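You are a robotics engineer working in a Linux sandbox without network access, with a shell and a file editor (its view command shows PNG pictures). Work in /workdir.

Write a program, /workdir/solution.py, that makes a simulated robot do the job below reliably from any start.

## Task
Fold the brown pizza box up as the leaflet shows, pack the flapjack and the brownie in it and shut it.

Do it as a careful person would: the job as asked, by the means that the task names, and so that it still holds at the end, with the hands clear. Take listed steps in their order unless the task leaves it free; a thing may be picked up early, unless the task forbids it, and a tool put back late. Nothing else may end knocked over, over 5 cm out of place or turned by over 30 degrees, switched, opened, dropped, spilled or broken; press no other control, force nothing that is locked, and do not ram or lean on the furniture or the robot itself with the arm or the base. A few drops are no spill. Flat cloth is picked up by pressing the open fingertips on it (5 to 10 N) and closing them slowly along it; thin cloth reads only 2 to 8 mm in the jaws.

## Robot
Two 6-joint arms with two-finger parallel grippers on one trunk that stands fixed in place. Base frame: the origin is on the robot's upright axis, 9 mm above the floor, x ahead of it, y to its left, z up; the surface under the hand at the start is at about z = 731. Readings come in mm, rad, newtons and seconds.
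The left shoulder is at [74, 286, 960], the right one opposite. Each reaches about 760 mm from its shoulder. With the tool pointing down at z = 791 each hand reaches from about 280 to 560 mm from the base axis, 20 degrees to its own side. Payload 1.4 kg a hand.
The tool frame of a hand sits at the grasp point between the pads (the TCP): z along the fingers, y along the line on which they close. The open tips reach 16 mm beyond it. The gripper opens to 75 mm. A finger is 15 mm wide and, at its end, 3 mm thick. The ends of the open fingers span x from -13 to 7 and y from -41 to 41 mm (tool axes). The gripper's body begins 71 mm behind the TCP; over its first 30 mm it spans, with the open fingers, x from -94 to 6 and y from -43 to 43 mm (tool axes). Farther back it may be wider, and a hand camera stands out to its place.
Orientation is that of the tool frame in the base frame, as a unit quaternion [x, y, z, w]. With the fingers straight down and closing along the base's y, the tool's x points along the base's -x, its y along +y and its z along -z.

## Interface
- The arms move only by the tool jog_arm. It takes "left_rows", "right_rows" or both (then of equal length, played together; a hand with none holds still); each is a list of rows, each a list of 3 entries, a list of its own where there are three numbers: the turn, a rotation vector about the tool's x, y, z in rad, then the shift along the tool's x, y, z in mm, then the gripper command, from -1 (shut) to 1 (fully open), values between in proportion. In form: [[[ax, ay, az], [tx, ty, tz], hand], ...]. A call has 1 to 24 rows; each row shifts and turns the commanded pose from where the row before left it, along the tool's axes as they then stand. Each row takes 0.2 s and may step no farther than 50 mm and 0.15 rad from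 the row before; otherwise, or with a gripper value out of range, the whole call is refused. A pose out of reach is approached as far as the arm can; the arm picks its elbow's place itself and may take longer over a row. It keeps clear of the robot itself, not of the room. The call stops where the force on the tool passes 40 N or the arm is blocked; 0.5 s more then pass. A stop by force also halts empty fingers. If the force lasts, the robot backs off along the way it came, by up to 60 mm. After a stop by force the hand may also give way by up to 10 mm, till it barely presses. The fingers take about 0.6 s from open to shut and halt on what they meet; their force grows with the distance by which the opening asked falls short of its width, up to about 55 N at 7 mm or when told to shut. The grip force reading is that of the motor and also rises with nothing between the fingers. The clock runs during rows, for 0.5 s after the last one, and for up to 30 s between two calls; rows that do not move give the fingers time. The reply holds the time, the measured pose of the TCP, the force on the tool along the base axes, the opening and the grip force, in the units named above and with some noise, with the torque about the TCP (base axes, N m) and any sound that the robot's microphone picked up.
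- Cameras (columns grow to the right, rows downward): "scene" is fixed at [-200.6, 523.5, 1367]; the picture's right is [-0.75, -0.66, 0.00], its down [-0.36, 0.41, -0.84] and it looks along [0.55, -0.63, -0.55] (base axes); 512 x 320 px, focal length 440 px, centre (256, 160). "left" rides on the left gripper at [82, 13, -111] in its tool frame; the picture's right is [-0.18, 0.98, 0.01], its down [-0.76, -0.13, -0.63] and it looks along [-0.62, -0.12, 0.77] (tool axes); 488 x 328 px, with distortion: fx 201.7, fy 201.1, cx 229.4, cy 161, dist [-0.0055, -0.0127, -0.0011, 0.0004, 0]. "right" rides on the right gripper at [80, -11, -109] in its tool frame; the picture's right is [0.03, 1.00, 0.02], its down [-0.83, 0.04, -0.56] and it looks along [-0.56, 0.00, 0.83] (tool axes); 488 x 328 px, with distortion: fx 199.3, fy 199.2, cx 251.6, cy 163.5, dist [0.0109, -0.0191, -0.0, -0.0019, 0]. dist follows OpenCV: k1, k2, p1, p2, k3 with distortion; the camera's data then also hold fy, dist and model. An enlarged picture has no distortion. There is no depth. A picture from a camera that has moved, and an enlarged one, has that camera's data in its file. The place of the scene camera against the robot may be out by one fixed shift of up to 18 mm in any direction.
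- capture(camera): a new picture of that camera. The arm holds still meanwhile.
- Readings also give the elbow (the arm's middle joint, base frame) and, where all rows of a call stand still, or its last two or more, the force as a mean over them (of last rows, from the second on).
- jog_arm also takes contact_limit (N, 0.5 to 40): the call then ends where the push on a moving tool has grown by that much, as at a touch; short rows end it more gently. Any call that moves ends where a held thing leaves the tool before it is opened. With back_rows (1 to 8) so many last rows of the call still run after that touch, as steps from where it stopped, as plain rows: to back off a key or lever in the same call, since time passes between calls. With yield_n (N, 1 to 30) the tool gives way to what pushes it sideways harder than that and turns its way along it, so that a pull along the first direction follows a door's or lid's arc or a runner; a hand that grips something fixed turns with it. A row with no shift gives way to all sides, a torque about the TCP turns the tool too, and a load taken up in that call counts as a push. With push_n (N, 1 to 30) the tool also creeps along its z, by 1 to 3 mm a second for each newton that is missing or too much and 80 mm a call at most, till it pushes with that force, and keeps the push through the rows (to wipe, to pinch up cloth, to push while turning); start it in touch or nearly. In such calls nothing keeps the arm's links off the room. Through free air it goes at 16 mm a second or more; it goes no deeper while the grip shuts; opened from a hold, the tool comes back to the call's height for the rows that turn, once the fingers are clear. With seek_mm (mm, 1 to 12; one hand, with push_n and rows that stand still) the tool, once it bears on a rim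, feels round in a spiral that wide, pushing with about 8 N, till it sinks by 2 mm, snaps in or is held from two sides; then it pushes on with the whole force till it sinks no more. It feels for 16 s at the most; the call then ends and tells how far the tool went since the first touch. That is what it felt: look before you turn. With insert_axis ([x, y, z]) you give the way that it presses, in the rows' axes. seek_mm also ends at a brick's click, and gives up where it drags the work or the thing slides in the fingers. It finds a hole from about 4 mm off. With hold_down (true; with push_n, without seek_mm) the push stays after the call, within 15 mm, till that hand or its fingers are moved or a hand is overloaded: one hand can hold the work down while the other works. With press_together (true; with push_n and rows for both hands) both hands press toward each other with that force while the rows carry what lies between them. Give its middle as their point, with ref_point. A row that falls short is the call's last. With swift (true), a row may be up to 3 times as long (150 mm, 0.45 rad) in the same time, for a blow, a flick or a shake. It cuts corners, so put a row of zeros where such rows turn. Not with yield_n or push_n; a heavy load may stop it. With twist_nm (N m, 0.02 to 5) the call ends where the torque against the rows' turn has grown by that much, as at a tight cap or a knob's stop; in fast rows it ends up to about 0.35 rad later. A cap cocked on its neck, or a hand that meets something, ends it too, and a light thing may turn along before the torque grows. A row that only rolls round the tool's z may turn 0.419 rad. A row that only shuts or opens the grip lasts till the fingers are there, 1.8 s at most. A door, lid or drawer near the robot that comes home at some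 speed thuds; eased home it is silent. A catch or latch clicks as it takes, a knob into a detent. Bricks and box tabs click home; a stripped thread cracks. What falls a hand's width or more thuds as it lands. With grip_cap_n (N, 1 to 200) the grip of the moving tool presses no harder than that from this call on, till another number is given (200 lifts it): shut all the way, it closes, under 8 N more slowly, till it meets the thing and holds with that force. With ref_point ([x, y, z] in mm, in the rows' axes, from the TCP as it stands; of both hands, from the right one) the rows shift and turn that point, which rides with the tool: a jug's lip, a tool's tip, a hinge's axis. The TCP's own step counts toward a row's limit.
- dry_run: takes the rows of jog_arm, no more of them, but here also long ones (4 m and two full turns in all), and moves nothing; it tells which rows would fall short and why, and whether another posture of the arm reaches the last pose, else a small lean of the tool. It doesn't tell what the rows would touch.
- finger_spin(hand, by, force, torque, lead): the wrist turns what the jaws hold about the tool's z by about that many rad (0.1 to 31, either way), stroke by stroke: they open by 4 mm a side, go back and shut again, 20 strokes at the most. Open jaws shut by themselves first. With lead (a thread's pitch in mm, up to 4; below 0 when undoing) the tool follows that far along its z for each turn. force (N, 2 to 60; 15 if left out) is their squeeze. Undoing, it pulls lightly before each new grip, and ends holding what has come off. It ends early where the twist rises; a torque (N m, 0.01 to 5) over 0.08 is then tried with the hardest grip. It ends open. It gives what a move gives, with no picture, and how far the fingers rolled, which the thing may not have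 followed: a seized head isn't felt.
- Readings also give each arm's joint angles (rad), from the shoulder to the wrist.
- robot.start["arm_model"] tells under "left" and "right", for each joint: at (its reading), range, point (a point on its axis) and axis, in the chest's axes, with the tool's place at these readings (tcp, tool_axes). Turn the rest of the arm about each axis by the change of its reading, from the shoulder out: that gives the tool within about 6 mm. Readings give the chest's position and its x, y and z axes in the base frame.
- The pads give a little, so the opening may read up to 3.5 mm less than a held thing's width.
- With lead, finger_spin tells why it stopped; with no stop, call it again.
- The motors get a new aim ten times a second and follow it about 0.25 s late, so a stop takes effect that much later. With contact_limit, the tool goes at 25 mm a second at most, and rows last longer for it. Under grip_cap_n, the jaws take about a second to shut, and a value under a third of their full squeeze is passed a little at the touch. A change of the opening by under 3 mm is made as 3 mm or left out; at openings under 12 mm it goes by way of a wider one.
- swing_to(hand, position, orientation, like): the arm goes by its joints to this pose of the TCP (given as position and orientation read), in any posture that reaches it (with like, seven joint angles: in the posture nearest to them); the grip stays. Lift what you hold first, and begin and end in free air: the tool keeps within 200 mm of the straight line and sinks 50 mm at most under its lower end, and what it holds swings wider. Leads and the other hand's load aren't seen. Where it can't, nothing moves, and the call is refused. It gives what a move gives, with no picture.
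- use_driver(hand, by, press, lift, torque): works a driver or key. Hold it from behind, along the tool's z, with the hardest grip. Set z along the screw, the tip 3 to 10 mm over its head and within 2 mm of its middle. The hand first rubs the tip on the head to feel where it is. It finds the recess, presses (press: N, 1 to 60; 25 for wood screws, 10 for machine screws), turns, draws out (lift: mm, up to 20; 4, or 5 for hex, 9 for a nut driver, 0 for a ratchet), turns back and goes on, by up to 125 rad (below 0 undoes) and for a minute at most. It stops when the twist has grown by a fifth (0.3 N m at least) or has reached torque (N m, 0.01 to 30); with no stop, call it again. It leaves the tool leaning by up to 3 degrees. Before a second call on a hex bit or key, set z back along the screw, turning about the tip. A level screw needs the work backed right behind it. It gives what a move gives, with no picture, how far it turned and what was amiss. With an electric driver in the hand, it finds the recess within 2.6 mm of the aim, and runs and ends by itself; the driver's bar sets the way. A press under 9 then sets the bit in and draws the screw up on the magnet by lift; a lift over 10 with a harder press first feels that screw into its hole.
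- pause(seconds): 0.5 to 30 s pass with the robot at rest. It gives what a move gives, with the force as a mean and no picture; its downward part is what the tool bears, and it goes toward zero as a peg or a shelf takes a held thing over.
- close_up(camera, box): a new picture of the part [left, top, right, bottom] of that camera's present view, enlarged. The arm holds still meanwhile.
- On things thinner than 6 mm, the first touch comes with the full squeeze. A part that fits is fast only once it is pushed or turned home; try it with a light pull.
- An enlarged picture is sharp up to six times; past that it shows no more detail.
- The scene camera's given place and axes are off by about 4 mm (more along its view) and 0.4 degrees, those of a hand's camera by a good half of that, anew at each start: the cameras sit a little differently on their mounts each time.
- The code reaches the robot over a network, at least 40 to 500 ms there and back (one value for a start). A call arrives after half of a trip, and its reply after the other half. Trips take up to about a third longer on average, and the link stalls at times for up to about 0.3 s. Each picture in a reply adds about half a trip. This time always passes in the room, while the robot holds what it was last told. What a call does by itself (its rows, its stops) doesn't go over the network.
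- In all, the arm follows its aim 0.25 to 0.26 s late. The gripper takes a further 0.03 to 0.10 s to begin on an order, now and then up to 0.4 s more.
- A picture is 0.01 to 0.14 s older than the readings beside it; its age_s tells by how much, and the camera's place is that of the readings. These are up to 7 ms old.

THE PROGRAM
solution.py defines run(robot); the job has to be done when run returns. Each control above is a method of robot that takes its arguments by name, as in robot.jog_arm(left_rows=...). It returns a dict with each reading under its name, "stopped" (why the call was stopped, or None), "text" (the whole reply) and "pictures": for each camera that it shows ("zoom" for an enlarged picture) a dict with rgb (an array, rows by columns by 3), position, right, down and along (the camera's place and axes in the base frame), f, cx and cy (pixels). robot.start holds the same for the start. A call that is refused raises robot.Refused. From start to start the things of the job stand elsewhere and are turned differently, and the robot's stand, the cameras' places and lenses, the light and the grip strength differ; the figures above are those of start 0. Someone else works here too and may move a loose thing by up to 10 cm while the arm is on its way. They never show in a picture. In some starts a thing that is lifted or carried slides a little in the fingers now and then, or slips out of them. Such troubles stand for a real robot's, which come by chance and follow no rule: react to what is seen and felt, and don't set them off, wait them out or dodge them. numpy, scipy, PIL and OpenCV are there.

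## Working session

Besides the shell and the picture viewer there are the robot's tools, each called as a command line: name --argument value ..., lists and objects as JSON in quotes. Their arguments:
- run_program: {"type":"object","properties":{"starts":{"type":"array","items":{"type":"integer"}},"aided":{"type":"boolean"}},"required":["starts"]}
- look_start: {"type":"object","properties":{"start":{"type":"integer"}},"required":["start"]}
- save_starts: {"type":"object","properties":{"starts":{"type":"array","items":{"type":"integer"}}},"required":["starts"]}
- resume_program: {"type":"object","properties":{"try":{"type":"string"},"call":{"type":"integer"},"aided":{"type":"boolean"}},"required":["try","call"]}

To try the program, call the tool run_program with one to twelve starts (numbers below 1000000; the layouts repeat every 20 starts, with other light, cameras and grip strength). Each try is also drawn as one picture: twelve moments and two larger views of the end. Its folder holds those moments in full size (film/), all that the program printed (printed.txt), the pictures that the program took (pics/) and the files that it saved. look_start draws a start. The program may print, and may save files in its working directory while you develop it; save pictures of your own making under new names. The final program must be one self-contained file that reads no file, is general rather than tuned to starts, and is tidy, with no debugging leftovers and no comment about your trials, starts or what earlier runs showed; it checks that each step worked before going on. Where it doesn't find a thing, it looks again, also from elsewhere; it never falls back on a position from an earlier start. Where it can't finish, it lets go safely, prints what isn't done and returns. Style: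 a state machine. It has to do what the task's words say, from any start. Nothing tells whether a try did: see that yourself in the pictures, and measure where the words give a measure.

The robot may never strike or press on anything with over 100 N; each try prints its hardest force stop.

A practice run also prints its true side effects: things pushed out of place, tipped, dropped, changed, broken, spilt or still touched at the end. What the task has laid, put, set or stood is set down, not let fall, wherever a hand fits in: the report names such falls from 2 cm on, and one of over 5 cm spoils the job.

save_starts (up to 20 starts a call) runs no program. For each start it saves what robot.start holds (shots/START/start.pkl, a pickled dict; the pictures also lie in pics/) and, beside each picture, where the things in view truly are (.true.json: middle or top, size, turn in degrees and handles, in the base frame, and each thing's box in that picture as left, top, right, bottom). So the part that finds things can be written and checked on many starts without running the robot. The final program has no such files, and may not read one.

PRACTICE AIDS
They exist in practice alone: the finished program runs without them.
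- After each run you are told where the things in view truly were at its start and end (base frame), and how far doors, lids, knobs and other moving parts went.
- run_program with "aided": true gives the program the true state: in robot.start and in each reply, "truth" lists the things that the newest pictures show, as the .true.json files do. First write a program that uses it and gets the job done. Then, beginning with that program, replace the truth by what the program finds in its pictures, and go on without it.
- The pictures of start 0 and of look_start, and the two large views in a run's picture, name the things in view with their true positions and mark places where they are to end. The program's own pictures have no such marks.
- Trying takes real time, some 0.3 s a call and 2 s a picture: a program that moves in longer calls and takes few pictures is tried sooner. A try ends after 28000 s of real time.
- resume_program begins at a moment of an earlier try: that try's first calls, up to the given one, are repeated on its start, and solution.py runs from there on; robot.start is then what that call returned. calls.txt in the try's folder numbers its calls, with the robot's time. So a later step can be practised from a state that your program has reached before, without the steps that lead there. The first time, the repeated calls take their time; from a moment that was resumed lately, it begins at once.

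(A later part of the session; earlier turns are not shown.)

```bash
cd /workdir && sed -n 900,1425p /tmp/final.py
```

```text
    def send(self, aims, rest=1, checked=True, **options):
        """Plays the arms' aims together, and some rows of rest. Card that springs away from a finger stops
        the robot as a lost load would; the move then goes on from there."""
        aims = {arm: arm.spaced(its) for arm, its in aims.items()}
        count = max(map(len, aims.values())) + rest
        aims = {arm: its + its[-1:] * (count - len(its)) for arm, its in aims.items()}
        for first in range(0, count, 24):
            reply = self.jog({arm: its[first:first + 24] for arm, its in aims.items()}, checked, **options)
            stopped = reply["stopped"] or ""
            if "left the tool" in stopped and not (self.left.holding or self.right.holding):
                row = re.search(r"row (\d+)", stopped)
                done = first + (int(row[1]) - 1 if row else 0)
                remaining = {arm: aims[arm][done:] if arm in aims else [(arm.aim, arm.opening)] for arm in self.arms}
                for arm in self.arms:
                    arm.aim = arm.q.copy()
                return self.send(remaining, 1, checked, **options)
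            if stopped or "out of reach" in reply["text"]:
                for arm in self.arms:
                    arm.let_be() if stopped else self.reset(arm)
                raise Trouble("a move was cut short: %s" % (stopped or "out of reach"))

    def play(self, steps, **options):
        for arm, its in steps.items():
            if min(arm.chain.margin(q) for q, _, _ in its) < 0.005:
                raise OutOfReach("the %s hand can't reach" % arm.side)
        self.send({arm: arm.aims(its) for arm, its in steps.items()}, **options)

    def go(self, arm, *ways, **options):
        self.play({arm: arm.lines(ways)}, **options)

    def wait(self, seconds):
        for _ in range(int(np.ceil(seconds / 30))):
            reply = self.robot.pause(seconds=float(seconds / np.ceil(seconds / 30)))
            for arm in self.arms:
                arm.read(reply)

    def reset(self, arm):
        """Tells the robot anew, as an absolute pose, that an arm is meant to be where it is."""
        arm.let_be()
        T = arm.chain.pose(arm.aim)
        with suppress(self.robot.Refused):
            arm.read(self.robot.swing_to(hand=arm.side, position=T[:3, 3].tolist(), like=np.insert(arm.aim, 2, 0).tolist(),
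                                         orientation=Rotation.from_matrix(T[:3, :3]).as_quat().tolist()))

    def trim(self, arm, within=0.8):
        """Nudges a hand in free air until it is where it was asked to be."""
        for _ in range(5):
            if np.linalg.norm(apply(arm.pose(), TIP) - apply(arm.goal(), TIP)) < within:
                break
            self.send({arm: [arm.trimmed_aim()]})

    def follow(self, arm, ways, axes, low, high, force, slack=5.0):
        """Goes through the waypoints against a load, which is learned on the way in each waypoint's own axes
        and kept within bounds. The waypoints go along when the box and the hand that holds it give way.
        Gives how many of them were reached before the hand stuck or slipped off."""
        force, holder = np.array(force, float), self.other(arm)
        held = apply(holder.pose(), TIP)

        def lag_behind(way, R):
            pose = frame(origin=(apply(holder.pose(), TIP) - held) * [1, 1, 0]) @ way.pose
            return pose, R.T @ (apply(pose, way.at) - apply(arm.pose(), way.at))

        for reached, (way, R) in enumerate(zip(ways, axes)):
            pose, lag = lag_behind(way, R)
            for tries in range(12 if lag[0] > 0 or way is ways[-1] else -1, -1, -1):
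                try:
                    self.go(arm, Way(pose, way.opening, R @ force, way.step, way.at))
                except OutOfReach:
                    return reached
                pose, lag = lag_behind(way, R)
                if abs(lag[1]) > 25:
                    return reached
                lag[0] += max(abs(lag[1]) - 10, 0)
                give = (R.T @ arm.chain.jacobian(arm.q, way.at)[:3]) ** 2 @ (1 / STIFFNESS)
                was, force = force, np.clip(force + 0.7 * lag / give, low, high)
                if lag[0] < slack and (abs(force[1] - was[1]) * give[1] < slack or lag[0] < -slack):
                    break
                if lag[0] >= slack and (was[0] >= high[0] or not tries):
                    return reached
        return len(ways)

    # Planning

    def other(self, arm):
        return self.left if arm is self.right else self.right

    @contextmanager
    def supposing(self, angles):
        """Lets moves be planned for the box as it is going to be."""
        present, self.angles = self.angles, {**self.angles, **angles}
        try:
            yield
        finally:
            self.angles = present

    def rehearse(self, stroke, place):
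        """The room that the hands would lack for a stroke if the box lay at a place. Nothing moves."""
        present, self.places[-1], self.rehearsing = self.places[-1], place, True
        try:
            stroke()
        except Rehearsed as rehearsed:
            return rehearsed.args[0]
        finally:
            self.places[-1], self.rehearsing = present, False

    def gaps_at(self, place):
        """The distance from each of the other things if the box lay at a place."""
        frames = panel_frames(self.angles)
        outline = [apply(frames[name], [*ends[0], 0]) for name, ends in zip(LINE_PANELS, LINE_ENDS)]
        return {name: block_gap(apply(lying(*place, TABLE), outline), block) for name, block in self.things.items()}

    def squeeze(self, to):
        """How much too near the box would come to the other things on its way to a place. Cloth gives way."""
        gaps = [self.gaps_at(place) for place in np.linspace(self.places[-1], to, 5)]
        return sum(max(min(gap, 8) - later[name] for later in gaps).clip(0) * (0.5 if name == "cloth" else 1)
                   for name, gap in gaps[0].items())

    def cramp(self, spheres, touch=(), aloft=True):
        """By how many mm an arm would lack room from the robot, the box, the other things and the table; aloft,
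        also from whatever else may lie on the table."""
        local = np.c_[apply(inverse(self.box()), spheres[:, :3]), spheres[:, 3]]
        fingers, frames = 2 * len(FINGER), panel_frames(self.angles)
        gaps = panel_gaps(local, frames)
        standing = [gaps[name][:fingers].min() for name, T in frames.items()
                    if touch is not None and name not in touch and T[2, 2] < 0.98]
        heights = local[:, 2] - local[:, 3]
        lacks = [trunk_lack(spheres), 14 - min(gap[fingers:].min() for gap in gaps.values()),
                 58 - heights.min() if aloft else 16 - heights[fingers:].min(), 2 * (9 - min(standing, default=9))]
        lacks += [max((-5 if name == "cloth" else 6) - block_gap(spheres[:fingers], block),
                      14 - block_gap(spheres[fingers:], block))
                  for name, block in self.things.items() if name not in (touch or ())]
        return max(0, *lacks)

    def rate(self, arm, plan, options):
        """For each option whose waypoints, plan(option), the arm can reach: the lack of room, the option, and the
        spheres that the arm fills, truly and as it is told, which is what the robot keeps clear. Options count
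        less if they come late or were chosen for this stroke before."""
        for rank, option in enumerate(options):
            worst, filled, told = 0, [], []
            for way in plan(option):
                q = arm.joints_for(way.pose)
                aim = q + arm.press_angles(q, way.push)
                margin = min(arm.chain.margin(q), 0.1 + arm.chain.margin(aim), 0.15 + MOST_STRAIN - np.abs(aim - q).max())
                worst = max(worst, 120 * (0.15 - margin))
                if worst <= MOST_LACK:
                    filled.append(arm_spheres(arm, q, way.opening))
                    told.append(arm_spheres(arm, aim, way.opening) if way.push.any() else filled[-1])
                    worst = max(worst, trunk_lack(told[-1]), 0 if way.on_box else self.cramp(filled[-1], way.touch, False))
                if worst > MOST_LACK:
                    break
            else:
                worst += 2 * rank / len(options) + min(2 * self.chosen[option], 5)
                yield worst, option, [spheres[spheres[:, 3] > 2.5] for spheres in map(np.vstack, (filled, told))]

    def choose(self, arm, plan, options):
        """The first of the options that leave an arm most room to work alone; the other one is parked."""
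        others = arm_spheres(self.other(arm), PARKED, FULL_OPEN)
        best, least = None, MOST_LACK + 4
        for lack, option, (spheres, _) in self.rate(arm, plan, options):
            lack += max(0, ARMS_APART - sphere_gap(spheres, others))
            if lack < least:
                best, least = [option], lack
            if least < 2:
                break
        self.settle(best, least)
        self.park(self.other(arm))
        return best[0]

    def choose_both(self, arm, plan, options, others_plan, others_options):
        """An option for each arm, such that they can work side by side."""
        firsts, seconds = (sorted(self.rate(*its), key=lambda rated: rated[0]) for its in
                           ((arm, plan, options), (self.other(arm), others_plan, others_options)))
        best, least = None, MOST_LACK + 4
        for first, second in sorted(product(firsts[:60], seconds[:80]), key=lambda pair: pair[0][0] + pair[1][0]):
            lack = first[0] + second[0]
            if lack >= least:
                break
            for stride in (5, 1):
                if lack < least:
                    gaps = [sphere_gap(some[::stride], others[::stride]) for some, others in zip(first[2], second[2])]
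                    lack = first[0] + second[0] + max(0, ARMS_APART - gaps[0], 1.5 * (AIMS_APART - gaps[1]))
            if lack < least:
                best, least = (first[1], second[1]), lack
        self.settle(best, least)
        return best

    def settle(self, choice, lack):
        if self.rehearsing:
            raise Rehearsed(lack)
        if choice is None:
            raise Trouble("the hands have no room to work")
        self.chosen.update(choice)

    def travel(self, arm, q, opening=FULL_OPEN, first=False):
        """Takes a hand through free air to these joint angles, over the box and round the other arm,
        which is parked if this one goes first and finds it in the way."""
        other = self.other(arm)
        others = arm_spheres(other, other.q, other.width)

        def raised(q, by):
            return np.r_[q[0], q[1:4] + by * (RAISED - q[1:4]), q[4:]]

        def lack(route):
            passed = (arm_spheres(arm, a + share * (b - a), opening)
                      for a, b in zip(route, route[1:]) for share in np.arange(0.05, 1, 0.1))
            return max(max(self.cramp(spheres), ARMS_APART - sphere_gap(spheres, others)) for spheres in passed)

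        best, least = None, np.inf
        for by in (0, 0.2, 0.45, 0.7, 1):
            route = [arm.wanted] + [raised(arm.wanted, by), raised(q, by)] * (by > 0) + [q]
            cost = lack(route) + 2 * by
            if cost < least:
                best, least = route, cost
            if cost < 2 * by + 1:
                break
        if first and least > 4:
            self.park(other)
            return self.travel(arm, q, opening)
        if least > 22:
            raise Trouble("the %s hand has no free way" % arm.side)
        self.play({arm: arm.sweep(best, opening)}, rest=2)

    def park(self, arm):
        if not np.allclose(arm.wanted, PARKED):
            self.travel(arm, PARKED)

    def hover(self, arm, way, height=85.0, first=True):
        """Takes a hand to a height over a waypoint."""
        lift = TABLE + height - apply(way.pose, TIP)[2]
        self.travel(arm, arm.joints_for(frame(origin=lift * UP) @ way.pose), way.opening, first)

    def lift_off(self, arm, height=85.0):
        """Stops pressing, where the hand has got to, and raises it as straight as its joints allow."""
        here = frame(arm.goal()[:3, :3], (arm.pose() if arm.push.any() else arm.goal())[:3, 3])
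        lift = max(TABLE + height - apply(here, TIP)[2], 10)
        steps = arm.lines([Way(frame(origin=6 * UP) @ here, step=10), Way(frame(origin=lift * UP) @ here, step=15)])
        self.send({arm: arm.aims([(arm.chain.clipped(q, 0.4), *rest) for q, *rest in steps])})
        if np.abs(arm.aim - arm.q).max() > 0.075:
            self.reset(arm)

    def back_out(self, arm):
        """Lets go of the card and draws a hand back above the box: along its fingers, or else upward."""
        for back in (-arm.pose()[:3, 2], UP, unit((0.6, 0, 1))):
            here = arm.pose()
            length = (TABLE + 100 - apply(here, TIP)[2]) / max(back[2], 0.6)
            if length > 25:
                ways = [Way(here, min(arm.width + 14, FULL_OPEN), step=4), Way(frame(origin=length * back) @ here, step=8)]
                with suppress(Trouble):
                    self.send({arm: arm.aims(arm.lines(ways))}, checked=False)
            self.reset(arm)
            if length <= 25:
                return


# ---- Looking ----

DOWNWARD = np.diag([1.0, -1.0, -1.0])
SIGHT = np.array([-0.3, 0.0, 0.954])        # from a hand's camera into the free part of its picture
BOARD = 10.0
APEXES = np.array([[5.2, -38.6, 15.0], [5.2, 38.6, 15.0]])


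def take_picture(rig, arm):
    return prepare(rig.robot.capture(camera=arm.side)["pictures"][arm.side])


def viewpoints(rig, arm, target, distance, slants=(0, 20)):
    """Joint angles at which a hand has room and sees a point, the upright ones first."""
    parked = arm_spheres(rig.other(arm), PARKED, FULL_OPEN)
    inward = unit((arm.chain.points[0] - target) * [1, 1, 0])
    for lean, slant, heading in product((0, 20, 40), slants, sorted(range(0, 360, 30), key=lambda h: abs(h - 180))):
        R = (turn(np.radians(lean) * np.cross(UP, inward)) @ turn([0, 0, np.radians(heading)])
             @ turn([0, np.radians(slant), 0]) @ DOWNWARD)
        q = arm.joints_for(frame(R, target - R @ (arm.lens[:3, 3] + distance * SIGHT)))
        if max((R @ SIGHT)[2], R[2, 2]) < -0.72 and arm.chain.margin(q) > 0.15:
            spheres = arm_spheres(arm, q, FULL_OPEN)
            if not rig.cramp(spheres) and sphere_gap(spheres, parked) > 70:
                yield q


def view(rig, arm, q):
    """A picture from these joint angles, with the other arm out of the way."""
    rig.park(rig.other(arm))
    rig.travel(arm, q)
    return take_picture(rig, arm)


def overviews(rig, arm, spots, distance):
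    """Pictures from high above some places on the table."""
    for spot in spots:
        q = next(viewpoints(rig, arm, np.array([*spot, TABLE]), distance, (0, -15)), None)
        if q is not None:
            yield view(rig, arm, q)


def find_box(rig):
    """Searches the whole work place for the box as far as it has been folded."""
    for arm, spots in ((rig.right, [(340, -210), (400, -120), (330, -330)]), (rig.left, [(350, 0)])):
        for picture in overviews(rig, arm, spots, 400):
            camera = arm.pose() @ arm.lens
            known = set(PANELS) - set(carried_by(rig.worked))
            ends = folded(visible_lines(rig.angles, np.array([-100, -60, 380.0]), known), rig.angles)
            places = search(picture, camera, ends[::1 + len(ends) // 100] + TABLE * UP, np.arange(200, 560, 8.0),
                            np.arange(-370, 60, 8.0), np.radians(np.arange(-64, 65, 2.0)), 6)
            rig.box_moved(6, 0.03, places[0])
            rig.box_moved(3, 0.01, max(places, key=lambda at: (rig.measure(arm, picture, at)[0].match - 0.3).sum()))
            if rig.take_in(arm, picture) is not None:
                return
    raise Trouble("the box is not to be seen")


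def clarity(rig, eye):
    """How well the angles of the creases that were worked on would show to an eye."""
    lines = visible_lines(rig.angles, eye, carried_by(rig.worked))
    rays = unit(folded(lines, rig.angles) - eye)
    sideways = unit(np.cross(rays[:, 0], rays[:, 1]))
    moved = [unit(folded(lines, {**rig.angles, name: rig.angles[name] + 1}) - eye) for name in rig.worked]
    slopes = np.einsum("nj,cnkj->cn", sideways, moved)
    return np.linalg.slogdet(np.eye(len(slopes)) + 1e6 * slopes @ slopes.T)[1] / len(slopes)


def close_views(rig, arm):
    """Views of the creases that were worked on, from places that lie well apart across them."""
    frames, names = panel_frames(rig.angles), rig.worked or ["floor"]
    target = 0.8 * np.mean([apply(frames[name], [*np.mean(PANELS[name][3], 0), 0]) for name in names], 0)
    axis = frames[names[0]][:3, :3] @ np.cross([*PANELS[names[0]][2], 0], UP) if rig.worked else UP
    joints = list(viewpoints(rig, arm, apply(rig.box(), target), 250))
    eyes = np.array([apply(inverse(rig.box()) @ arm.corrected(q), arm.lens[:3, 3]) for q in joints])
    merits = [(clarity(rig, eye) if rig.worked else 0) - 0.3 * np.abs(q - arm.q).max() for q, eye in zip(joints, eyes)]
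    apart = np.full(len(joints), 220.0 if rig.worked else 100.0)
    for _ in joints[:4]:
        best = np.argmax(merits + 5 * np.log(apart + 1))
        apart = np.minimum(apart, np.linalg.norm(np.cross(eyes - eyes[best], axis), axis=1))
        picture = view(rig, arm, joints[best])
        camera = rig.take_in(arm, picture)
        if camera is not None:
            yield picture, line_marks(picture), camera


def inspect(rig, arm):
    """Measures where the box now is, and the angles of its creases."""
    rig.box_moved(5, 0.035)
    views = list(islice(close_views(rig, arm), 2))
    if len(views) < 2:
        find_box(rig)
        views = list(islice(close_views(rig, arm), 2))
    if not views:
        raise Trouble("the box's shape is not to be made out")
    rig.angles = find_shape(views, rig.angles, rig.worked, rig.locked)
    rig.worked = []


def approach(rig, arm, way):
    """Takes a hand over a waypoint, and makes sure from there that the box still is where it was."""
    was = rig.box()
    rig.hover(arm, way)
    if rig.take_in(arm, take_picture(rig, arm)) is None:
        inspect(rig, arm)
        if np.abs(twist(inverse(was) @ rig.box()) * [0, 0, 150, 1, 1, 0]).max() > 8:
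            raise Trouble("the box has been moved")
        rig.hover(arm, way)


def fingertip_picture(rig, arm):
    whole = rig.robot.start["pictures"][arm.side]
    pixels = to_pixels(whole, apply(inverse(arm.lens), APEXES))
    size = np.array(whole["rgb"].shape[1::-1])
    part = np.r_[np.clip(pixels.min(0) - 22, 0, size - 40), np.clip(pixels.max(0) + 22, 40, size)]
    return rig.robot.close_up(camera=arm.side, box=part.astype(int).tolist())["pictures"]["zoom"]


def find_lens(arm, pictures):
    """The camera's place on the hand, by where enlarged pictures on different grounds show the open fingertips."""
    ys, zs = np.arange(-9, 9, 0.1), np.arange(9, -12, -0.1)
    rays = []
    for tip in APEXES:
        grid = apply(inverse(arm.mount), tip + np.stack(np.broadcast_arrays(0, ys[None], zs[:, None]), -1))
        red = np.max([cv2.remap(p["rgb"][..., 0], to_pixels(p, grid).astype(np.float32), None, cv2.INTER_LINEAR)
                      for p in pictures], 0)
        low, high = np.percentile(red[-30:], 8), np.median(red[:60])
        labels, _ = ndimage.label(red < (low + high) / 2)
        finger = labels == labels[-1, red[-1].argmin()]
        top = finger.any(1).argmax()
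        if high < 1.8 * low + 10 or not 5 < top < len(zs) - 30 or finger[top + 12].sum() > 50:
            return None
        rays.append(unit(tip + [0, ys[finger[top + 12]].mean(), zs[top]] - arm.mount[:3, 3]))
    square = [np.eye(3) - np.outer(ray, ray) for ray in rays]
    lens = np.linalg.solve(sum(square) + 0.02 * np.eye(3),
                           sum(A @ tip for A, tip in zip(square, APEXES)) + 0.02 * arm.mount[:3, 3])
    return lens if np.linalg.norm(lens - arm.mount[:3, 3]) < 9 else None


def calibrate(rig, arm):
    """Learns an arm's errors by looking at the blank, each time from where the hand's pose is least sure."""
    def doubt(q):
        H = rig.predict(arm, q, np.zeros(6), len(rig.places) - 1)[1] * np.c_[[60, 60, 60, 1, 1, 1]]
        return np.trace(H @ rig.covariance @ H.T)

    def views(distance):
        spots = apply(rig.box(), [(0, v, 0) for v in ((70, -50, -190) if arm is rig.right else (150, 50, -60))])
        return [q for spot in spots for q in viewpoints(rig, arm, spot, distance, (-15, 10))]

    def next_view(choice):
        rig.travel(arm, choice.pop(int(np.argmax([doubt(q) for q in choice]))))

    def look():
        if rig.take_in(arm, take_picture(rig, arm)) is None:
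            find_box(rig)
            rig.park(rig.other(arm))

    rig.park(rig.other(arm))
    far, tips, lens = views(270), [], None
    while lens is None and len(tips) < 5:
        next_view(far)
        tips.append(fingertip_picture(rig, arm))
        look()
        lens = find_lens(arm, tips[-2:]) if len(tips) > 1 else None
    if lens is not None:
        for sight in rig.sights:
            if sight[0] is arm:
                sight[4][:] = sight[4] @ frame(origin=arm.lens[:3, 3] - lens)
        arm.lens[:3, 3] = lens
    near = views(215)
    for _ in range(4):
        next_view(near)
        look()


def largest_patch(mask, xs, ys, height, inset, bridge):
    """The block that stands on the table over the largest patch in a top view, if there is a large one.
    Parts that are only some cells apart count as one."""
    mask = ndimage.binary_opening(mask, iterations=2)
    labels = ndimage.label(ndimage.binary_dilation(mask, iterations=bridge))[0] * mask
    i, j = np.nonzero(labels == 1 + np.bincount(labels.ravel(), minlength=2)[1:].argmax())
    if len(i) < 450:
        return None
    middle, size, yaw = cv2.minAreaRect(np.c_[xs[i], ys[j]].astype(np.float32))
    return Block(lying(*middle, np.radians(yaw), TABLE), np.r_[np.divide(size, 2) - inset, height])


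def find_board(rig):
    """The block that the board, the least red thing on the table, fills with the bars on it."""
    arm, xs, ys = rig.left, np.arange(170, 680, 4.0), np.arange(-120, 480, 4.0)
    for picture in overviews(rig, arm, [(370, 160), (460, 200), (300, 250), (400, 60), (420, 330)], 400):
        red = top_view(picture, redness(picture), arm.pose() @ arm.lens, frame(origin=(TABLE + BOARD) * UP), xs, ys)
        least, table = np.percentile(red, (1.5, 70))
        for share in (0.58, 0.72):
            board = largest_patch(red < table - max(share * (table - least), 0.1), xs, ys, BOARD + BAR[2], -5, 8)
            if board and np.abs(board.half[:2] - 96).max() < 18:
                return board
    raise Trouble("the board with the bars is not to be seen")


def find_leaflet(picture, camera):
    """The block behind the leaning leaflet, by the foot and the left edge of its white page."""
    xs, ys, yaws = np.arange(420, 720, 4.0), np.arange(-440, -120, 4.0), np.radians(np.arange(-30, 31, 2.0))
    upward, warm = np.array([0.5, 0, 0.866]), redness(picture, BLUE)
    pairs = ([((-7, -s, 0), 8 * upward - (0, s, 0)) for s in np.linspace(10, 280, 14)]
             + [(s * upward + (0, 6, 0), s * upward - (0, 6, 0)) for s in np.linspace(10, 110, 7)])

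    def contrast(yaw, pair):
        off, on = (top_view(picture, warm, camera, frame(origin=apply(lying(0, 0, yaw, TABLE), p)), xs, ys) for p in pair)
        return np.clip(off - on, -0.05, 0.25)

    scores = np.array([np.mean([contrast(yaw, pair) for pair in pairs], 0) for yaw in yaws])
    k, i, j = np.unravel_index(ndimage.gaussian_filter(scores, 0.7).argmax(), scores.shape)
    half = np.array([60, 210, 153])
    pose = lying(xs[i], ys[j], yaws[k], TABLE) @ frame(turn([0, np.pi / 6, 0])) @ frame(origin=half * [1, -1, 1])
    return Block(pose, half) if scores[k, i, j] > 0.09 else None


def cloth_on_blank(rig):
    """Where along the flat blank's far edge the yellow cloth lies over it, if it does."""
    picture = next(overviews(rig, rig.right, apply(rig.box(), [(50, 90, 0), (0, 50, 0)])[:, :2], 300))
    us, vs = np.arange(SIDE_END - 14, SIDE_END - 6, 2.0), np.arange(-130, 136, 2.0)
    yellow = top_view(picture, redness(picture, BLUE) * picture["free"], rig.right.pose() @ rig.right.lens,
                      rig.box() @ frame(origin=6 * UP), us, vs)
    covered = vs[yellow.min(0) > 0.6]
    return np.median(covered) if len(covered) > 6 else None


def find_things(rig):
    """What stands round the box: beyond it the leaflet and the yellow cloth, if they are near, and the board."""
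    picture = next(overviews(rig, rig.right, [(560, -260), (500, -260)], 400))
    camera = rig.right.pose() @ rig.right.lens
    xs, ys = np.arange(420, 760, 4.0), np.arange(-300, 140, 4.0)
    yellow = top_view(picture, redness(picture, BLUE), camera, frame(origin=(TABLE + 10) * UP), xs, ys)
    table, most = np.percentile(yellow, (45, 97))
    things = {"cloth": largest_patch(yellow > table + max(0.42 * (most - table), 0.15), xs, ys, 45, 14, 3),
              "leaflet": find_leaflet(picture, camera), "board": find_board(rig)}
    return {name: block for name, block in things.items() if block}


# ---- Folding strokes ----

CREASE_MOMENT = 200.0       # N mm that it takes to bend a long crease
TILTS = (0, 10, -10, 20, -20, 30, -30, 40, -40)
FRONT = ("front", "top", "inner")
LOCKED = dict.fromkeys(FRONT + ("side+", "side-", "front ear+", "front ear-"), 90.0)
WALL = SIDE_END - SIDE_U
SHUT, TIGHT, LOOSE = 1.0, 9.3, 12.5         # openings; the last two are for the double front wall
HEEL = np.array([-94.0, 0.0, -71.0])        # the corner of the gripper's body


def sprung_back(angle):
    """About where a crease comes to rest after it was bent so far."""
    return 0.57 * (angle - 8)


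def on_panel(radius, angle):
    """Place (outward from the crease, above the table) on the outer face of a panel at this angle."""
    return polar(radius, angle) + CARD / 2 * np.array([sin(angle), 1 - cos(angle)])


class Stance(namedtuple("Stance", "rig name along tilt facing lean", defaults=(0, 0, 1, 0))):
    """A way for a hand to stand astride a crease that lies on the table, with an outer and an inner finger."""

    def axes(self):
        """Outward, up and along the crease, from the table under it."""
        _, point, direction, _ = PANELS[self.name]
        out = np.array([*direction, 0.0])
        along = np.cross(out, UP)
        return self.rig.box() @ frame(np.c_[out, UP, along], np.r_[point, 0] + self.along * np.abs(along))

    def finger(self, width, which=1):
```

```bash
cd /workdir && cat dev/pack.py dev/dbg.py
```

```text
from look import *  #DEV

SLOTS = (35.0, -35.0)       # where the bars' middles go, across the box
SOFT_GRIP = 4.0


def bars_around(rig, picture, place, reach):
    """Frames of what may be a bar's top face within reach of a place, with their scores, the best first."""
    def resting(x, y, yaw):
        on_board = block_gap(np.array([[x, y, TABLE]]), rig.things["board"]) < 0
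        return lying(x, y, yaw, TABLE + BAR[2] + (BOARD if on_board else CARD))

    camera, offsets = rig.left.pose() @ rig.left.lens, np.arange(-reach, reach + 1, 4.0)
    record(rig, picture, camera, place, reach, rig.things["board"], kind='bars')  #DEV
    places = search(picture, camera, BAR_RIM + (TABLE + 27) * UP, place[0] + offsets, place[1] + offsets,
                    np.radians(np.arange(0, 180, 4.0)), reach // 8)
    return sorted((fit_bar(picture, camera, resting(*at)) for at in places), key=lambda fit: -fit[1])


def bar_from_near(rig, top):
    """Looks closely at what may be a bar, from straight above and then askew, since it may glare.
    Gives the frame of its top face if it is one."""
    for nth, slants in enumerate(((-15, 0), (0, -25), (-25, -15))):
        aim = top[:3, 3]
        for q in islice(viewpoints(rig, rig.left, aim, 200, slants), nth, nth + 1):
            seen, score = bars_around(rig, view(rig, rig.left, q), aim, 48)[0]
            debug('bar', seen[:2, 3], round(score, 2), bar_error(rig, seen))  #DEV
            if score > 0.55 and np.linalg.norm(seen[:3, 3] - aim) < 25:
                return seen
            if score < 0.28 + 0.1 * nth:
                return None
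            top = seen if score > 0.45 else top
    return None


def find_bars(rig, packed):
    """Frames of the top faces of both bars, the one nearer to the box first. So many should be in it by now."""
    def new(top):
        return all(np.abs(apply(inverse(bar), top[:3, 3])[:2] / BAR[:2]).max() > 0.8 for bar in bars)

    arm, bars = rig.left, []
    box, board = rig.box()[:2, 3], rig.things["board"].pose[:2, 3]
    spots = [box + (0, 20)] * (packed > 0) + [board, (box + board) / 2, box + (20, 0)]
    for picture in overviews(rig, arm, spots + [board + polar(120, way) for way in (0, 180, 90, -90)], 300):
        for top, score in bars_around(rig, picture, apply(arm.pose(), arm.lens[:3, 3] + 300 * SIGHT), 152)[:6]:
            seen = bar_from_near(rig, top) if score > 0.34 and new(top) else None
            if seen is not None and new(seen):
                bars.append(seen)
            if len(bars) == 2:
                return sorted(bars, key=lambda bar: np.linalg.norm(bar[:2, 3] - box))
    raise Trouble("%s not to be seen" % ("one bar is" if bars else "the bars are"))


def lies_in(rig, bar, slot, slack):
    """Whether no corner of a bar is farther outside its place in the box than that."""
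    u, v, _ = np.abs(apply(inverse(rig.box()) @ bar, BAR_CORNERS) - (slot, -2, 0)).max(0)
    return max(u - BAR[1] / 2, v - BAR[0] / 2) < slack


def bars_show(rig):
    """Whether a bar is to be seen in the box, from above its front."""
    picture = next(overviews(rig, rig.left, apply(rig.box(), [(0, 50, 0), (0, 0, 0)])[:, :2], 280))
    tops = [rig.box() @ lying(slot, -2, np.pi / 2, CARD + BAR[2]) for slot in SLOTS]
    scores = [fit_bar(picture, rig.left.pose() @ rig.left.lens, top, (6, 4, 0.5, 0.04))[1] for top in tops]
    debug('show', [round(float(x), 2) for x in scores])  #DEV
    return max(scores) > 0.48


def bar_way(bar, end, tilt, lift=0.0, opening=None, step=14):
    """The fingertips on both sides of a bar's middle, a little above its foot."""
    R = turn([0, 0, end * np.pi]) @ turn([0, np.radians(tilt), 0]) @ DOWNWARD
    return Way(bar @ frame(R, (lift + 6 - BAR[2]) * UP - R @ (TIP - [3, 0, 0])), opening, step=step,
               touch=("board", "cloth", "side+", "side-"))


def pack_bar(rig, slot, bar):
    """Takes a bar gently by its sides and sets it down in the box."""
    arm = rig.left

    def goal(turned):
        return rig.box() @ lying(slot, -2, (turned + 0.5) * np.pi, CARD + BAR[2])

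    def over(top, end, tilt, opening=None):
        return bar_way(top, end, tilt, TABLE + 94 - top[2, 3], opening)

    def plan(option):
        tilt, end, turned = option
        tops = (bar, blend(bar, goal(turned), 0.5), goal(turned))
        return [over(top, end, tilt, 62) for top in tops] + [bar_way(top, end, tilt, 0, 62) for top in tops[::2]]

    def seen_again():
        picture = take_picture(rig, arm)
        record(rig, picture, arm.pose() @ arm.lens, bar, kind='bar')  #DEV
        top, score = fit_bar(picture, arm.pose() @ arm.lens, bar, (1, 2.5, 0.5, 0.02))
        debug('near bar', round(score, 2), bar_error(rig, top))  #DEV
        if score < 0.25:
            raise Trouble("the bar is no longer there")
        return top

    def set_down(top):
        rig.go(arm, over(top, end, tilt), bar_way(top, end, tilt, 12))
        rig.trim(arm, 1.5)
        rig.go(arm, bar_way(top, end, tilt, -1.5, step=3))
        arm.holding = False
        rig.go(arm, bar_way(top, end, tilt, -1.5, 62, 50), rest=4)
        rig.lift_off(arm)

    tilt, end, turned = rig.choose(arm, plan, list(product((0, 4, 8, 12, -8, 18, 24, -20), (0, 1), (0, 1))))
    rig.hover(arm, bar_way(bar, end, tilt, 0, FULL_OPEN), 80)
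    bar = seen_again()
    rig.go(arm, bar_way(bar, end, tilt, 22, 68))
    rig.trim(arm, 1.5)
    seen_again()
    rig.go(arm, bar_way(bar, end, tilt, 0, step=4))
    rig.trim(arm, 1.5)
    rig.go(arm, bar_way(bar, end, tilt, 0, 0, 50), rest=5, grip_cap_n=SOFT_GRIP)
    tell(rig, 'grip', arm)  #DEV
    if abs(arm.width - BAR[1]) > 7:
        raise Trouble("the fingers have missed the bar")
    arm.holding = True
    try:
        rig.go(arm, bar_way(bar, end, tilt, 8, step=4), over(bar, end, tilt))
        set_down(goal(turned))
    except Trouble:
        rig.wait(2)
        if abs(arm.width - BAR[1]) < 7:
            rig.lift_off(arm, 72)
            set_down(bar)
        raise
    finally:
        arm.holding = False
from truth import *  #DEV
from viz import *  #DEV
from job import *  #DEV
import pickle, os, copy, time, zlib, base64, io, traceback
np.set_printoptions(precision=1, suppress=True, linewidth=200)
_DBG={'n':0,'txt':[],'robot':None,'rec':[],'base':0,'troubles':0}
CK=None; OPT={}
def now():
    R=_DBG['robot']; return _DBG['base']+len(R.log)-1 if R else 0
def debug(*a):
    _DBG['txt'].append(' '.join(map(str,('[%d]'%now(),)+a)))
    if _DBG['robot'] is None: print(_DBG['txt'][-1])
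class Log:
    def __init__(s,robot): s.r=robot; s.start=robot.start; s.Refused=robot.Refused; s.log=[('start',{},robot.start)]; s.truth=truth_of(robot.start); s.t=0
    def __getattr__(s,n):
        if n.startswith('__'): raise AttributeError(n)
        def f(**k):
            if len(s.log)>1 and time.time()-s.log[1][2]['wall']>OPT.get('wall',4200): raise Stop
            r=getattr(s.r,n)(**k)
            if n=='dry_run': s.dry=r['text']
            s.log.append((n,k,{**r,'pictures':{},'wall':time.time(),'cpu':time.process_time()})); s.truth=truth_of(r) or s.truth; s.t=r.get('time_s',s.t); return r
        return f
def _strip(o):
    if isinstance(o,dict): return {k:(np.zeros_like(v) if k=='rgb' else _strip(v)) for k,v in o.items()}
    return o
class _P(pickle.Pickler):
    def persistent_id(s,o):
        if isinstance(o,Log): return 'robot'
        if callable(o) and hasattr(o,'__name__') and globals().get(o.__name__) is o and o.__module__==Log.__module__: return o.__name__
class _U(pickle.Unpickler):
    def persistent_load(s,p): return _DBG['robot'] if p=='robot' else globals()[p]
def save(state,name):
    R=_DBG['robot']
    if R is None: return
    f=io.BytesIO(); _P(f).dump((state,_strip(R.start),now(),_DBG.get('B0')))
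    open('%s_%d.ck'%(name,now()),'wb').write(base64.b64encode(zlib.compress(f.getvalue())))
def restore():
    R=_DBG['robot']
    if CK is None: return None
    state,start,_DBG['base'],_DBG['B0']=_U(io.BytesIO(zlib.decompress(base64.b64decode(CK)))).load()
    if R: R.start=start
    return state
class Stop(Exception): pass
def turn_begins(job):
    R=_DBG['robot']; name=job.STATES[job.state][0]
    debug('==',name,job.turns,'t=%.0f'%(R.t if R else 0))
    if job.rig.things: save(job,name)
    if job.turns>OPT.get('turns',99): raise Stop
    if OPT.get('skip') and job.turns>dict(sides=12,ears=10,front_wall=7,inner_wall=8,lid_edges=13,back_wall=5,pack=6,shut=4).get(name,99):
        debug('! SKIP')
        if name in('shut','sides'): raise Stop
        job.state+=1; job.turns=1
def stage_done(job):
    snap(job.rig,(0,-60,30),300,job.STATES[job.state-1][0])
    if job.STATES[job.state-1][0]==OPT.get('until'): raise Stop
def troubled(e):
    debug('! TROUBLE',str(e)[:200],[f.name for f in traceback.extract_tb(e.__traceback__)[1:]]); _DBG['troubles']+=1
    if _DBG['troubles']>OPT.get('troubles',6): raise Stop
def run(robot):
    robot=_DBG['robot']=Log(robot)
    try: main(robot)
    except Stop: pass
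    finally:
        L=robot.log; debug('end t=%.0f wall=%.0f cpu=%.0f'%(robot.t,time.time()-L[min(1,len(L)-1)][2].get('wall',0),time.process_time()))
        pickle.dump(L,open('log.pkl','wb')); open('debug.txt','w').write('\n'.join(_DBG['txt'])+'\n')
        for k in range(0,len(_DBG['rec']),16): pickle.dump(_DBG['rec'][k:k+16],open('rec%02d.pkl'%(k//16),'wb'))
def main(robot):
    job=restore() or Job(robot)
    if 'only' in OPT: job.STATES=[s for s in Job.STATES if s[0] in OPT['only'].split(',')]
    if CK: job.turns=0; job.rig.worked=list(getattr(job.rig,'worked',[])); job.choices={}; job.rig.chosen=Counter()
    if not hasattr(job.rig,'locked'): job.rig.lock(LOCKED if job.state>5 else {})
    if 'do' in OPT: exec(OPT['do'])
    job.run()
def truth():
    R=_DBG['robot']; t=R.truth if R else {}
    return true_box(t) if 'floor' in t else (None,{n:x['now'] for n,x in t.items() if 'now' in x})
def record(rig,picture,*args,kind='box'):
    R=_DBG['robot']; P={k:v for k,v in picture.items() if k not in('log','free','drawn','bars')}
    _DBG['rec'].append(dict(kind=kind,call=now(),picture=P,args=copy.deepcopy([tuple(a) if isinstance(a,Block) else a for a in args]),truth=R.truth,box=rig.box()))
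def place_of(B): return np.r_[B[:2,3],np.degrees(np.arctan2(B[1,0],B[0,0]))]
def report(rig,arm,picture,f):
    B,ang=truth(); _DBG.setdefault('ang',{}).update(ang)
    debug('look',arm.side[0],'%d/%.2f'%(len(f.match),f.match.mean() if len(f.match) else 0),'%.2f'%f.weakest,'d',np.degrees(np.linalg.norm(f.shift[:3])).round(1),np.linalg.norm(f.shift[3:]).round(1),place_of(rig.box()).round(),'' if B is None else (place_of(B)-place_of(rig.box())).round())
def shape_report(rig,views):
    ang=_DBG['ang']; _DBG['rec'].append(dict(kind='shape',call=now(),views=[({k:v for k,v in p.items() if k not in('log','free','drawn')},c) for p,_,c in views],ang=dict(ang),found=dict(rig.angles),worked=rig.worked))
    debug('seen',place_of(rig.box()).round(),' '.join('%s %.0f(%.0f)'%(n,a,ang.get(n,np.nan)) for n,a in rig.angles.items() if n in rig.worked or abs(a-ang.get(n,a))>5 or abs(a-_DBG.get('was',{}).get(n,a))>5)); _DBG['was']=dict(rig.angles)
def bar_error(rig,top):
    t=_DBG['robot'].truth; B=truth()[0]; B=_DBG['Bl']=_DBG.get('Bl') if B is None else B
    E=[]
    for n in ('flapjack','brownie'):
        if n in t and B is not None:
            d=inverse(inverse(rig.box())@top)@inverse(B)@lying(*t[n]['centre'][:2],np.radians(t[n]['yaw']),t[n]['centre'][2]+10)
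            E.append((np.linalg.norm(d[:3,3]),n,np.r_[d[:3,3],(place_of(d)[2]+90)%180-90]))
    return '%s %s'%min(E)[1:] if E else ''
def snap(rig,P,w=60,tag=''):
    if not _DBG['robot']: return
    s=rig.robot.start['pictures']['scene']; P=apply(rig.box(),P); c=apply(inverse(camera_frame(s)),P)
    x,y=to_pixels(s,c); w=w*s['f']/c[2]
    try: r=rig.robot.close_up(camera='scene',box=[max(0,int(x-w)),max(0,int(y-w*.625)),min(512,int(x+w)),min(320,int(y+w*.625))])
    except rig.robot.Refused: return
    im=r['pictures']['zoom']['rgb'][...,::-1]; im=(255*(im/255.)**.8).astype('uint8'); cv2.putText(im,'%d %s'%(now(),tag),(5,20),0,.6,(255,0,0),2); cv2.imwrite('sn%04d.jpg'%now(),im)
def tell(rig,tag='',arm=None):
    if not _DBG['robot']: return
    B,ang=truth(); o=[watch(rig)]
    if B is not None: o+=['box',(place_of(B)-place_of(rig.box())).round(),'tilt',_DBG['robot'].truth['floor'].get('tilt')]
    if arm is not None:
        I=inverse(rig.box()); o+=['tip',apply(I@arm.pose(),TIP),'err',apply(I@arm.pose(),TIP)-apply(I@arm.goal(),TIP),'F',(I[:3,:3]@arm.force).round(),'w',arm.width]
    debug(tag,*o)
def gauge(rig,arm,stance):
    if not _DBG['robot']: return ''
    return '%s/%.0f/%.0f/%.0f'%(watch(rig),arm.width,rig.robot.log[-1][2][arm.side+'_gripper_force'],stance.axes()[:3,0]@arm.force)
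def watch(rig):
    if not _DBG['robot']: return ''
    ang=truth()[1]; names=list(rig.worked)
    if 'top' in names: names+=['side+','side-','front ear+','front ear-']
    if 'lid' in names: names+=['wing+','wing-']
    return ' '.join(('%.1f' if OPT.get('fine') else '%.0f')%ang.get(n,np.nan) for n in names)
```

```bash
cd /workdir && grep -n "next(overviews" dev/*.py; grep -n "let_be() if" dev/*.py; awk 'length>120 {print FILENAME": "FNR": "length}' /tmp/final.py; python3 -m pyflakes /tmp/final.py 2>&1 | head; python3 -m pycodestyle --version 2>&1 | head -1; sed -n '/^def overviews/,/^def find_box/p' dev/look.py; sed -n '/^def cloth_on_blank/,$p' dev/look.py; grep -n -B3 -A6 "let_be() if" dev/rig.py
```

```text
dev/look.py:225:    picture = next(overviews(rig, rig.right, apply(rig.box(), [(50, 90, 0), (0, 50, 0)])[:, :2], 300))
dev/look.py:237:    picture = next(overviews(rig, rig.right, [(560, -260), (500, -260)], 400))
dev/pack.py:62:    picture = next(overviews(rig, rig.left, apply(rig.box(), [(0, 50, 0), (0, 0, 0)])[:, :2], 280))
dev/rig.py:63:                    arm.let_be() if stopped else self.reset(arm)
/tmp/final.py: 268: 124
/tmp/final.py: 942: 123
/tmp/final.py: 1043: 122
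/tmp/final.py: 1048: 123
/tmp/final.py: 1147: 123
/tmp/final.py: 1362: 122
/tmp/final.py: 1589: 127
/tmp/final.py: 1718: 123
/tmp/final.py: 1734: 123
/tmp/final.py: 1751: 131
/tmp/final.py: 1752: 134
/tmp/final.py: 1771: 127
/tmp/final.py: 1808: 129
/tmp/final.py: 1829: 125
/tmp/final.py: 1832: 121
/tmp/final.py: 1835: 126
/tmp/final.py: 1840: 125
/tmp/final.py: 1873: 126
python3.13: No module named pyflakes
python3.13: No module named pycodestyle
def overviews(rig, arm, spots, distance):
    """Pictures from high above some places on the table."""
    for spot in spots:
        q = next(viewpoints(rig, arm, np.array([*spot, TABLE]), distance, (0, -15)), None)
        if q is not None:
            yield view(rig, arm, q)


def find_box(rig):
def cloth_on_blank(rig):
    """Where along the flat blank's far edge the yellow cloth lies over it, if it does."""
    picture = next(overviews(rig, rig.right, apply(rig.box(), [(50, 90, 0), (0, 50, 0)])[:, :2], 300))
    us, vs = np.arange(SIDE_END - 14, SIDE_END - 6, 2.0), np.arange(-130, 136, 2.0)
    yellow = top_view(picture, redness(picture, BLUE) * picture["free"], rig.right.pose() @ rig.right.lens,
                      rig.box() @ frame(origin=6 * UP), us, vs)
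    record(rig, picture, rig.right.pose() @ rig.right.lens, kind='things')  #DEV
    covered = vs[yellow.min(0) > 0.6]
    debug('cloth on', len(covered), covered[:1], covered[-1:])  #DEV
    return np.median(covered) if len(covered) > 6 else None


def find_things(rig):
    """What stands round the box: beyond it the leaflet and the yellow cloth, if they are near, and the board."""
    picture = next(overviews(rig, rig.right, [(560, -260), (500, -260)], 400))
    camera = rig.right.pose() @ rig.right.lens
    record(rig, picture, camera, kind='things')  #DEV
    xs, ys = np.arange(420, 760, 4.0), np.arange(-300, 140, 4.0)
    yellow = top_view(picture, redness(picture, BLUE), camera, frame(origin=(TABLE + 10) * UP), xs, ys)
    table, most = np.percentile(yellow, (45, 97))
    things = {"cloth": largest_patch(yellow > table + max(0.42 * (most - table), 0.15), xs, ys, 45, 14, 3),
              "leaflet": find_leaflet(picture, camera), "board": find_board(rig)}
    return {name: block for name, block in things.items() if block}
60-                return self.send(remaining, 1, checked, **options)
61-            if stopped or "out of reach" in reply["text"]:
62-                for arm in self.arms:
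63:                    arm.let_be() if stopped else self.reset(arm)
64-                raise Trouble("a move was cut short: %s" % (stopped or "out of reach"))
65-
66-    def play(self, steps, **options):
67-        for arm, its in steps.items():
68-            if min(arm.chain.margin(q) for q, _, _ in its) < 0.005:
69-                debug(min((q for q, _, _ in its), key=arm.chain.margin).round(2).tolist())  #DEV
```

```bash
cd /workdir && awk 'length>120 && !/#DEV$/ {print FILENAME":"FNR":"$0; getline; print "    next:"$0}' dev/kin.py dev/box.py dev/clear.py dev/see.py dev/arm.py dev/belief.py dev/rig.py dev/look.py | cut -c1-200
```

```text
dev/clear.py:19:    beads((-48, 4, -30), (-88, 6, -54), 4, 6), beads((3, 3, -14), (3, 3, -56), 3), beads((3, 3.5, -14), (2, 20, -56), 3, 4),
    next:    beads((-12, 3.3, -8), (-25, 12, -50), 3.3, 12), beads((0, 18, -62), (-88, 10, -62), 7)])
dev/rig.py:88:            arm.read(self.robot.swing_to(hand=arm.side, position=T[:3, 3].tolist(), like=np.insert(arm.aim, 2, 0).tolist(),
    next:                                         orientation=Rotation.from_matrix(T[:3, :3]).as_quat().tolist()))
dev/rig.py:191:                margin = min(arm.chain.margin(q), 0.1 + arm.chain.margin(aim), 0.15 + MOST_STRAIN - np.abs(aim - q).max())
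    next:                worst = max(worst, 120 * (0.15 - margin))
dev/rig.py:196:                    worst = max(worst, trunk_lack(told[-1]), 0 if way.on_box else self.cramp(filled[-1], way.touch, False))
    next:                if worst > MOST_LACK:
dev/rig.py:300:                ways = [Way(here, min(arm.width + 14, FULL_OPEN), step=4), Way(frame(origin=length * back) @ here, step=8)]
    next:                with suppress(Trouble):
dev/look.py:212:        off, on = (top_view(picture, warm, camera, frame(origin=apply(lying(0, 0, yaw, TABLE), p)), xs, ys) for p in pair)
    next:        return np.clip(off - on, -0.05, 0.25)
```

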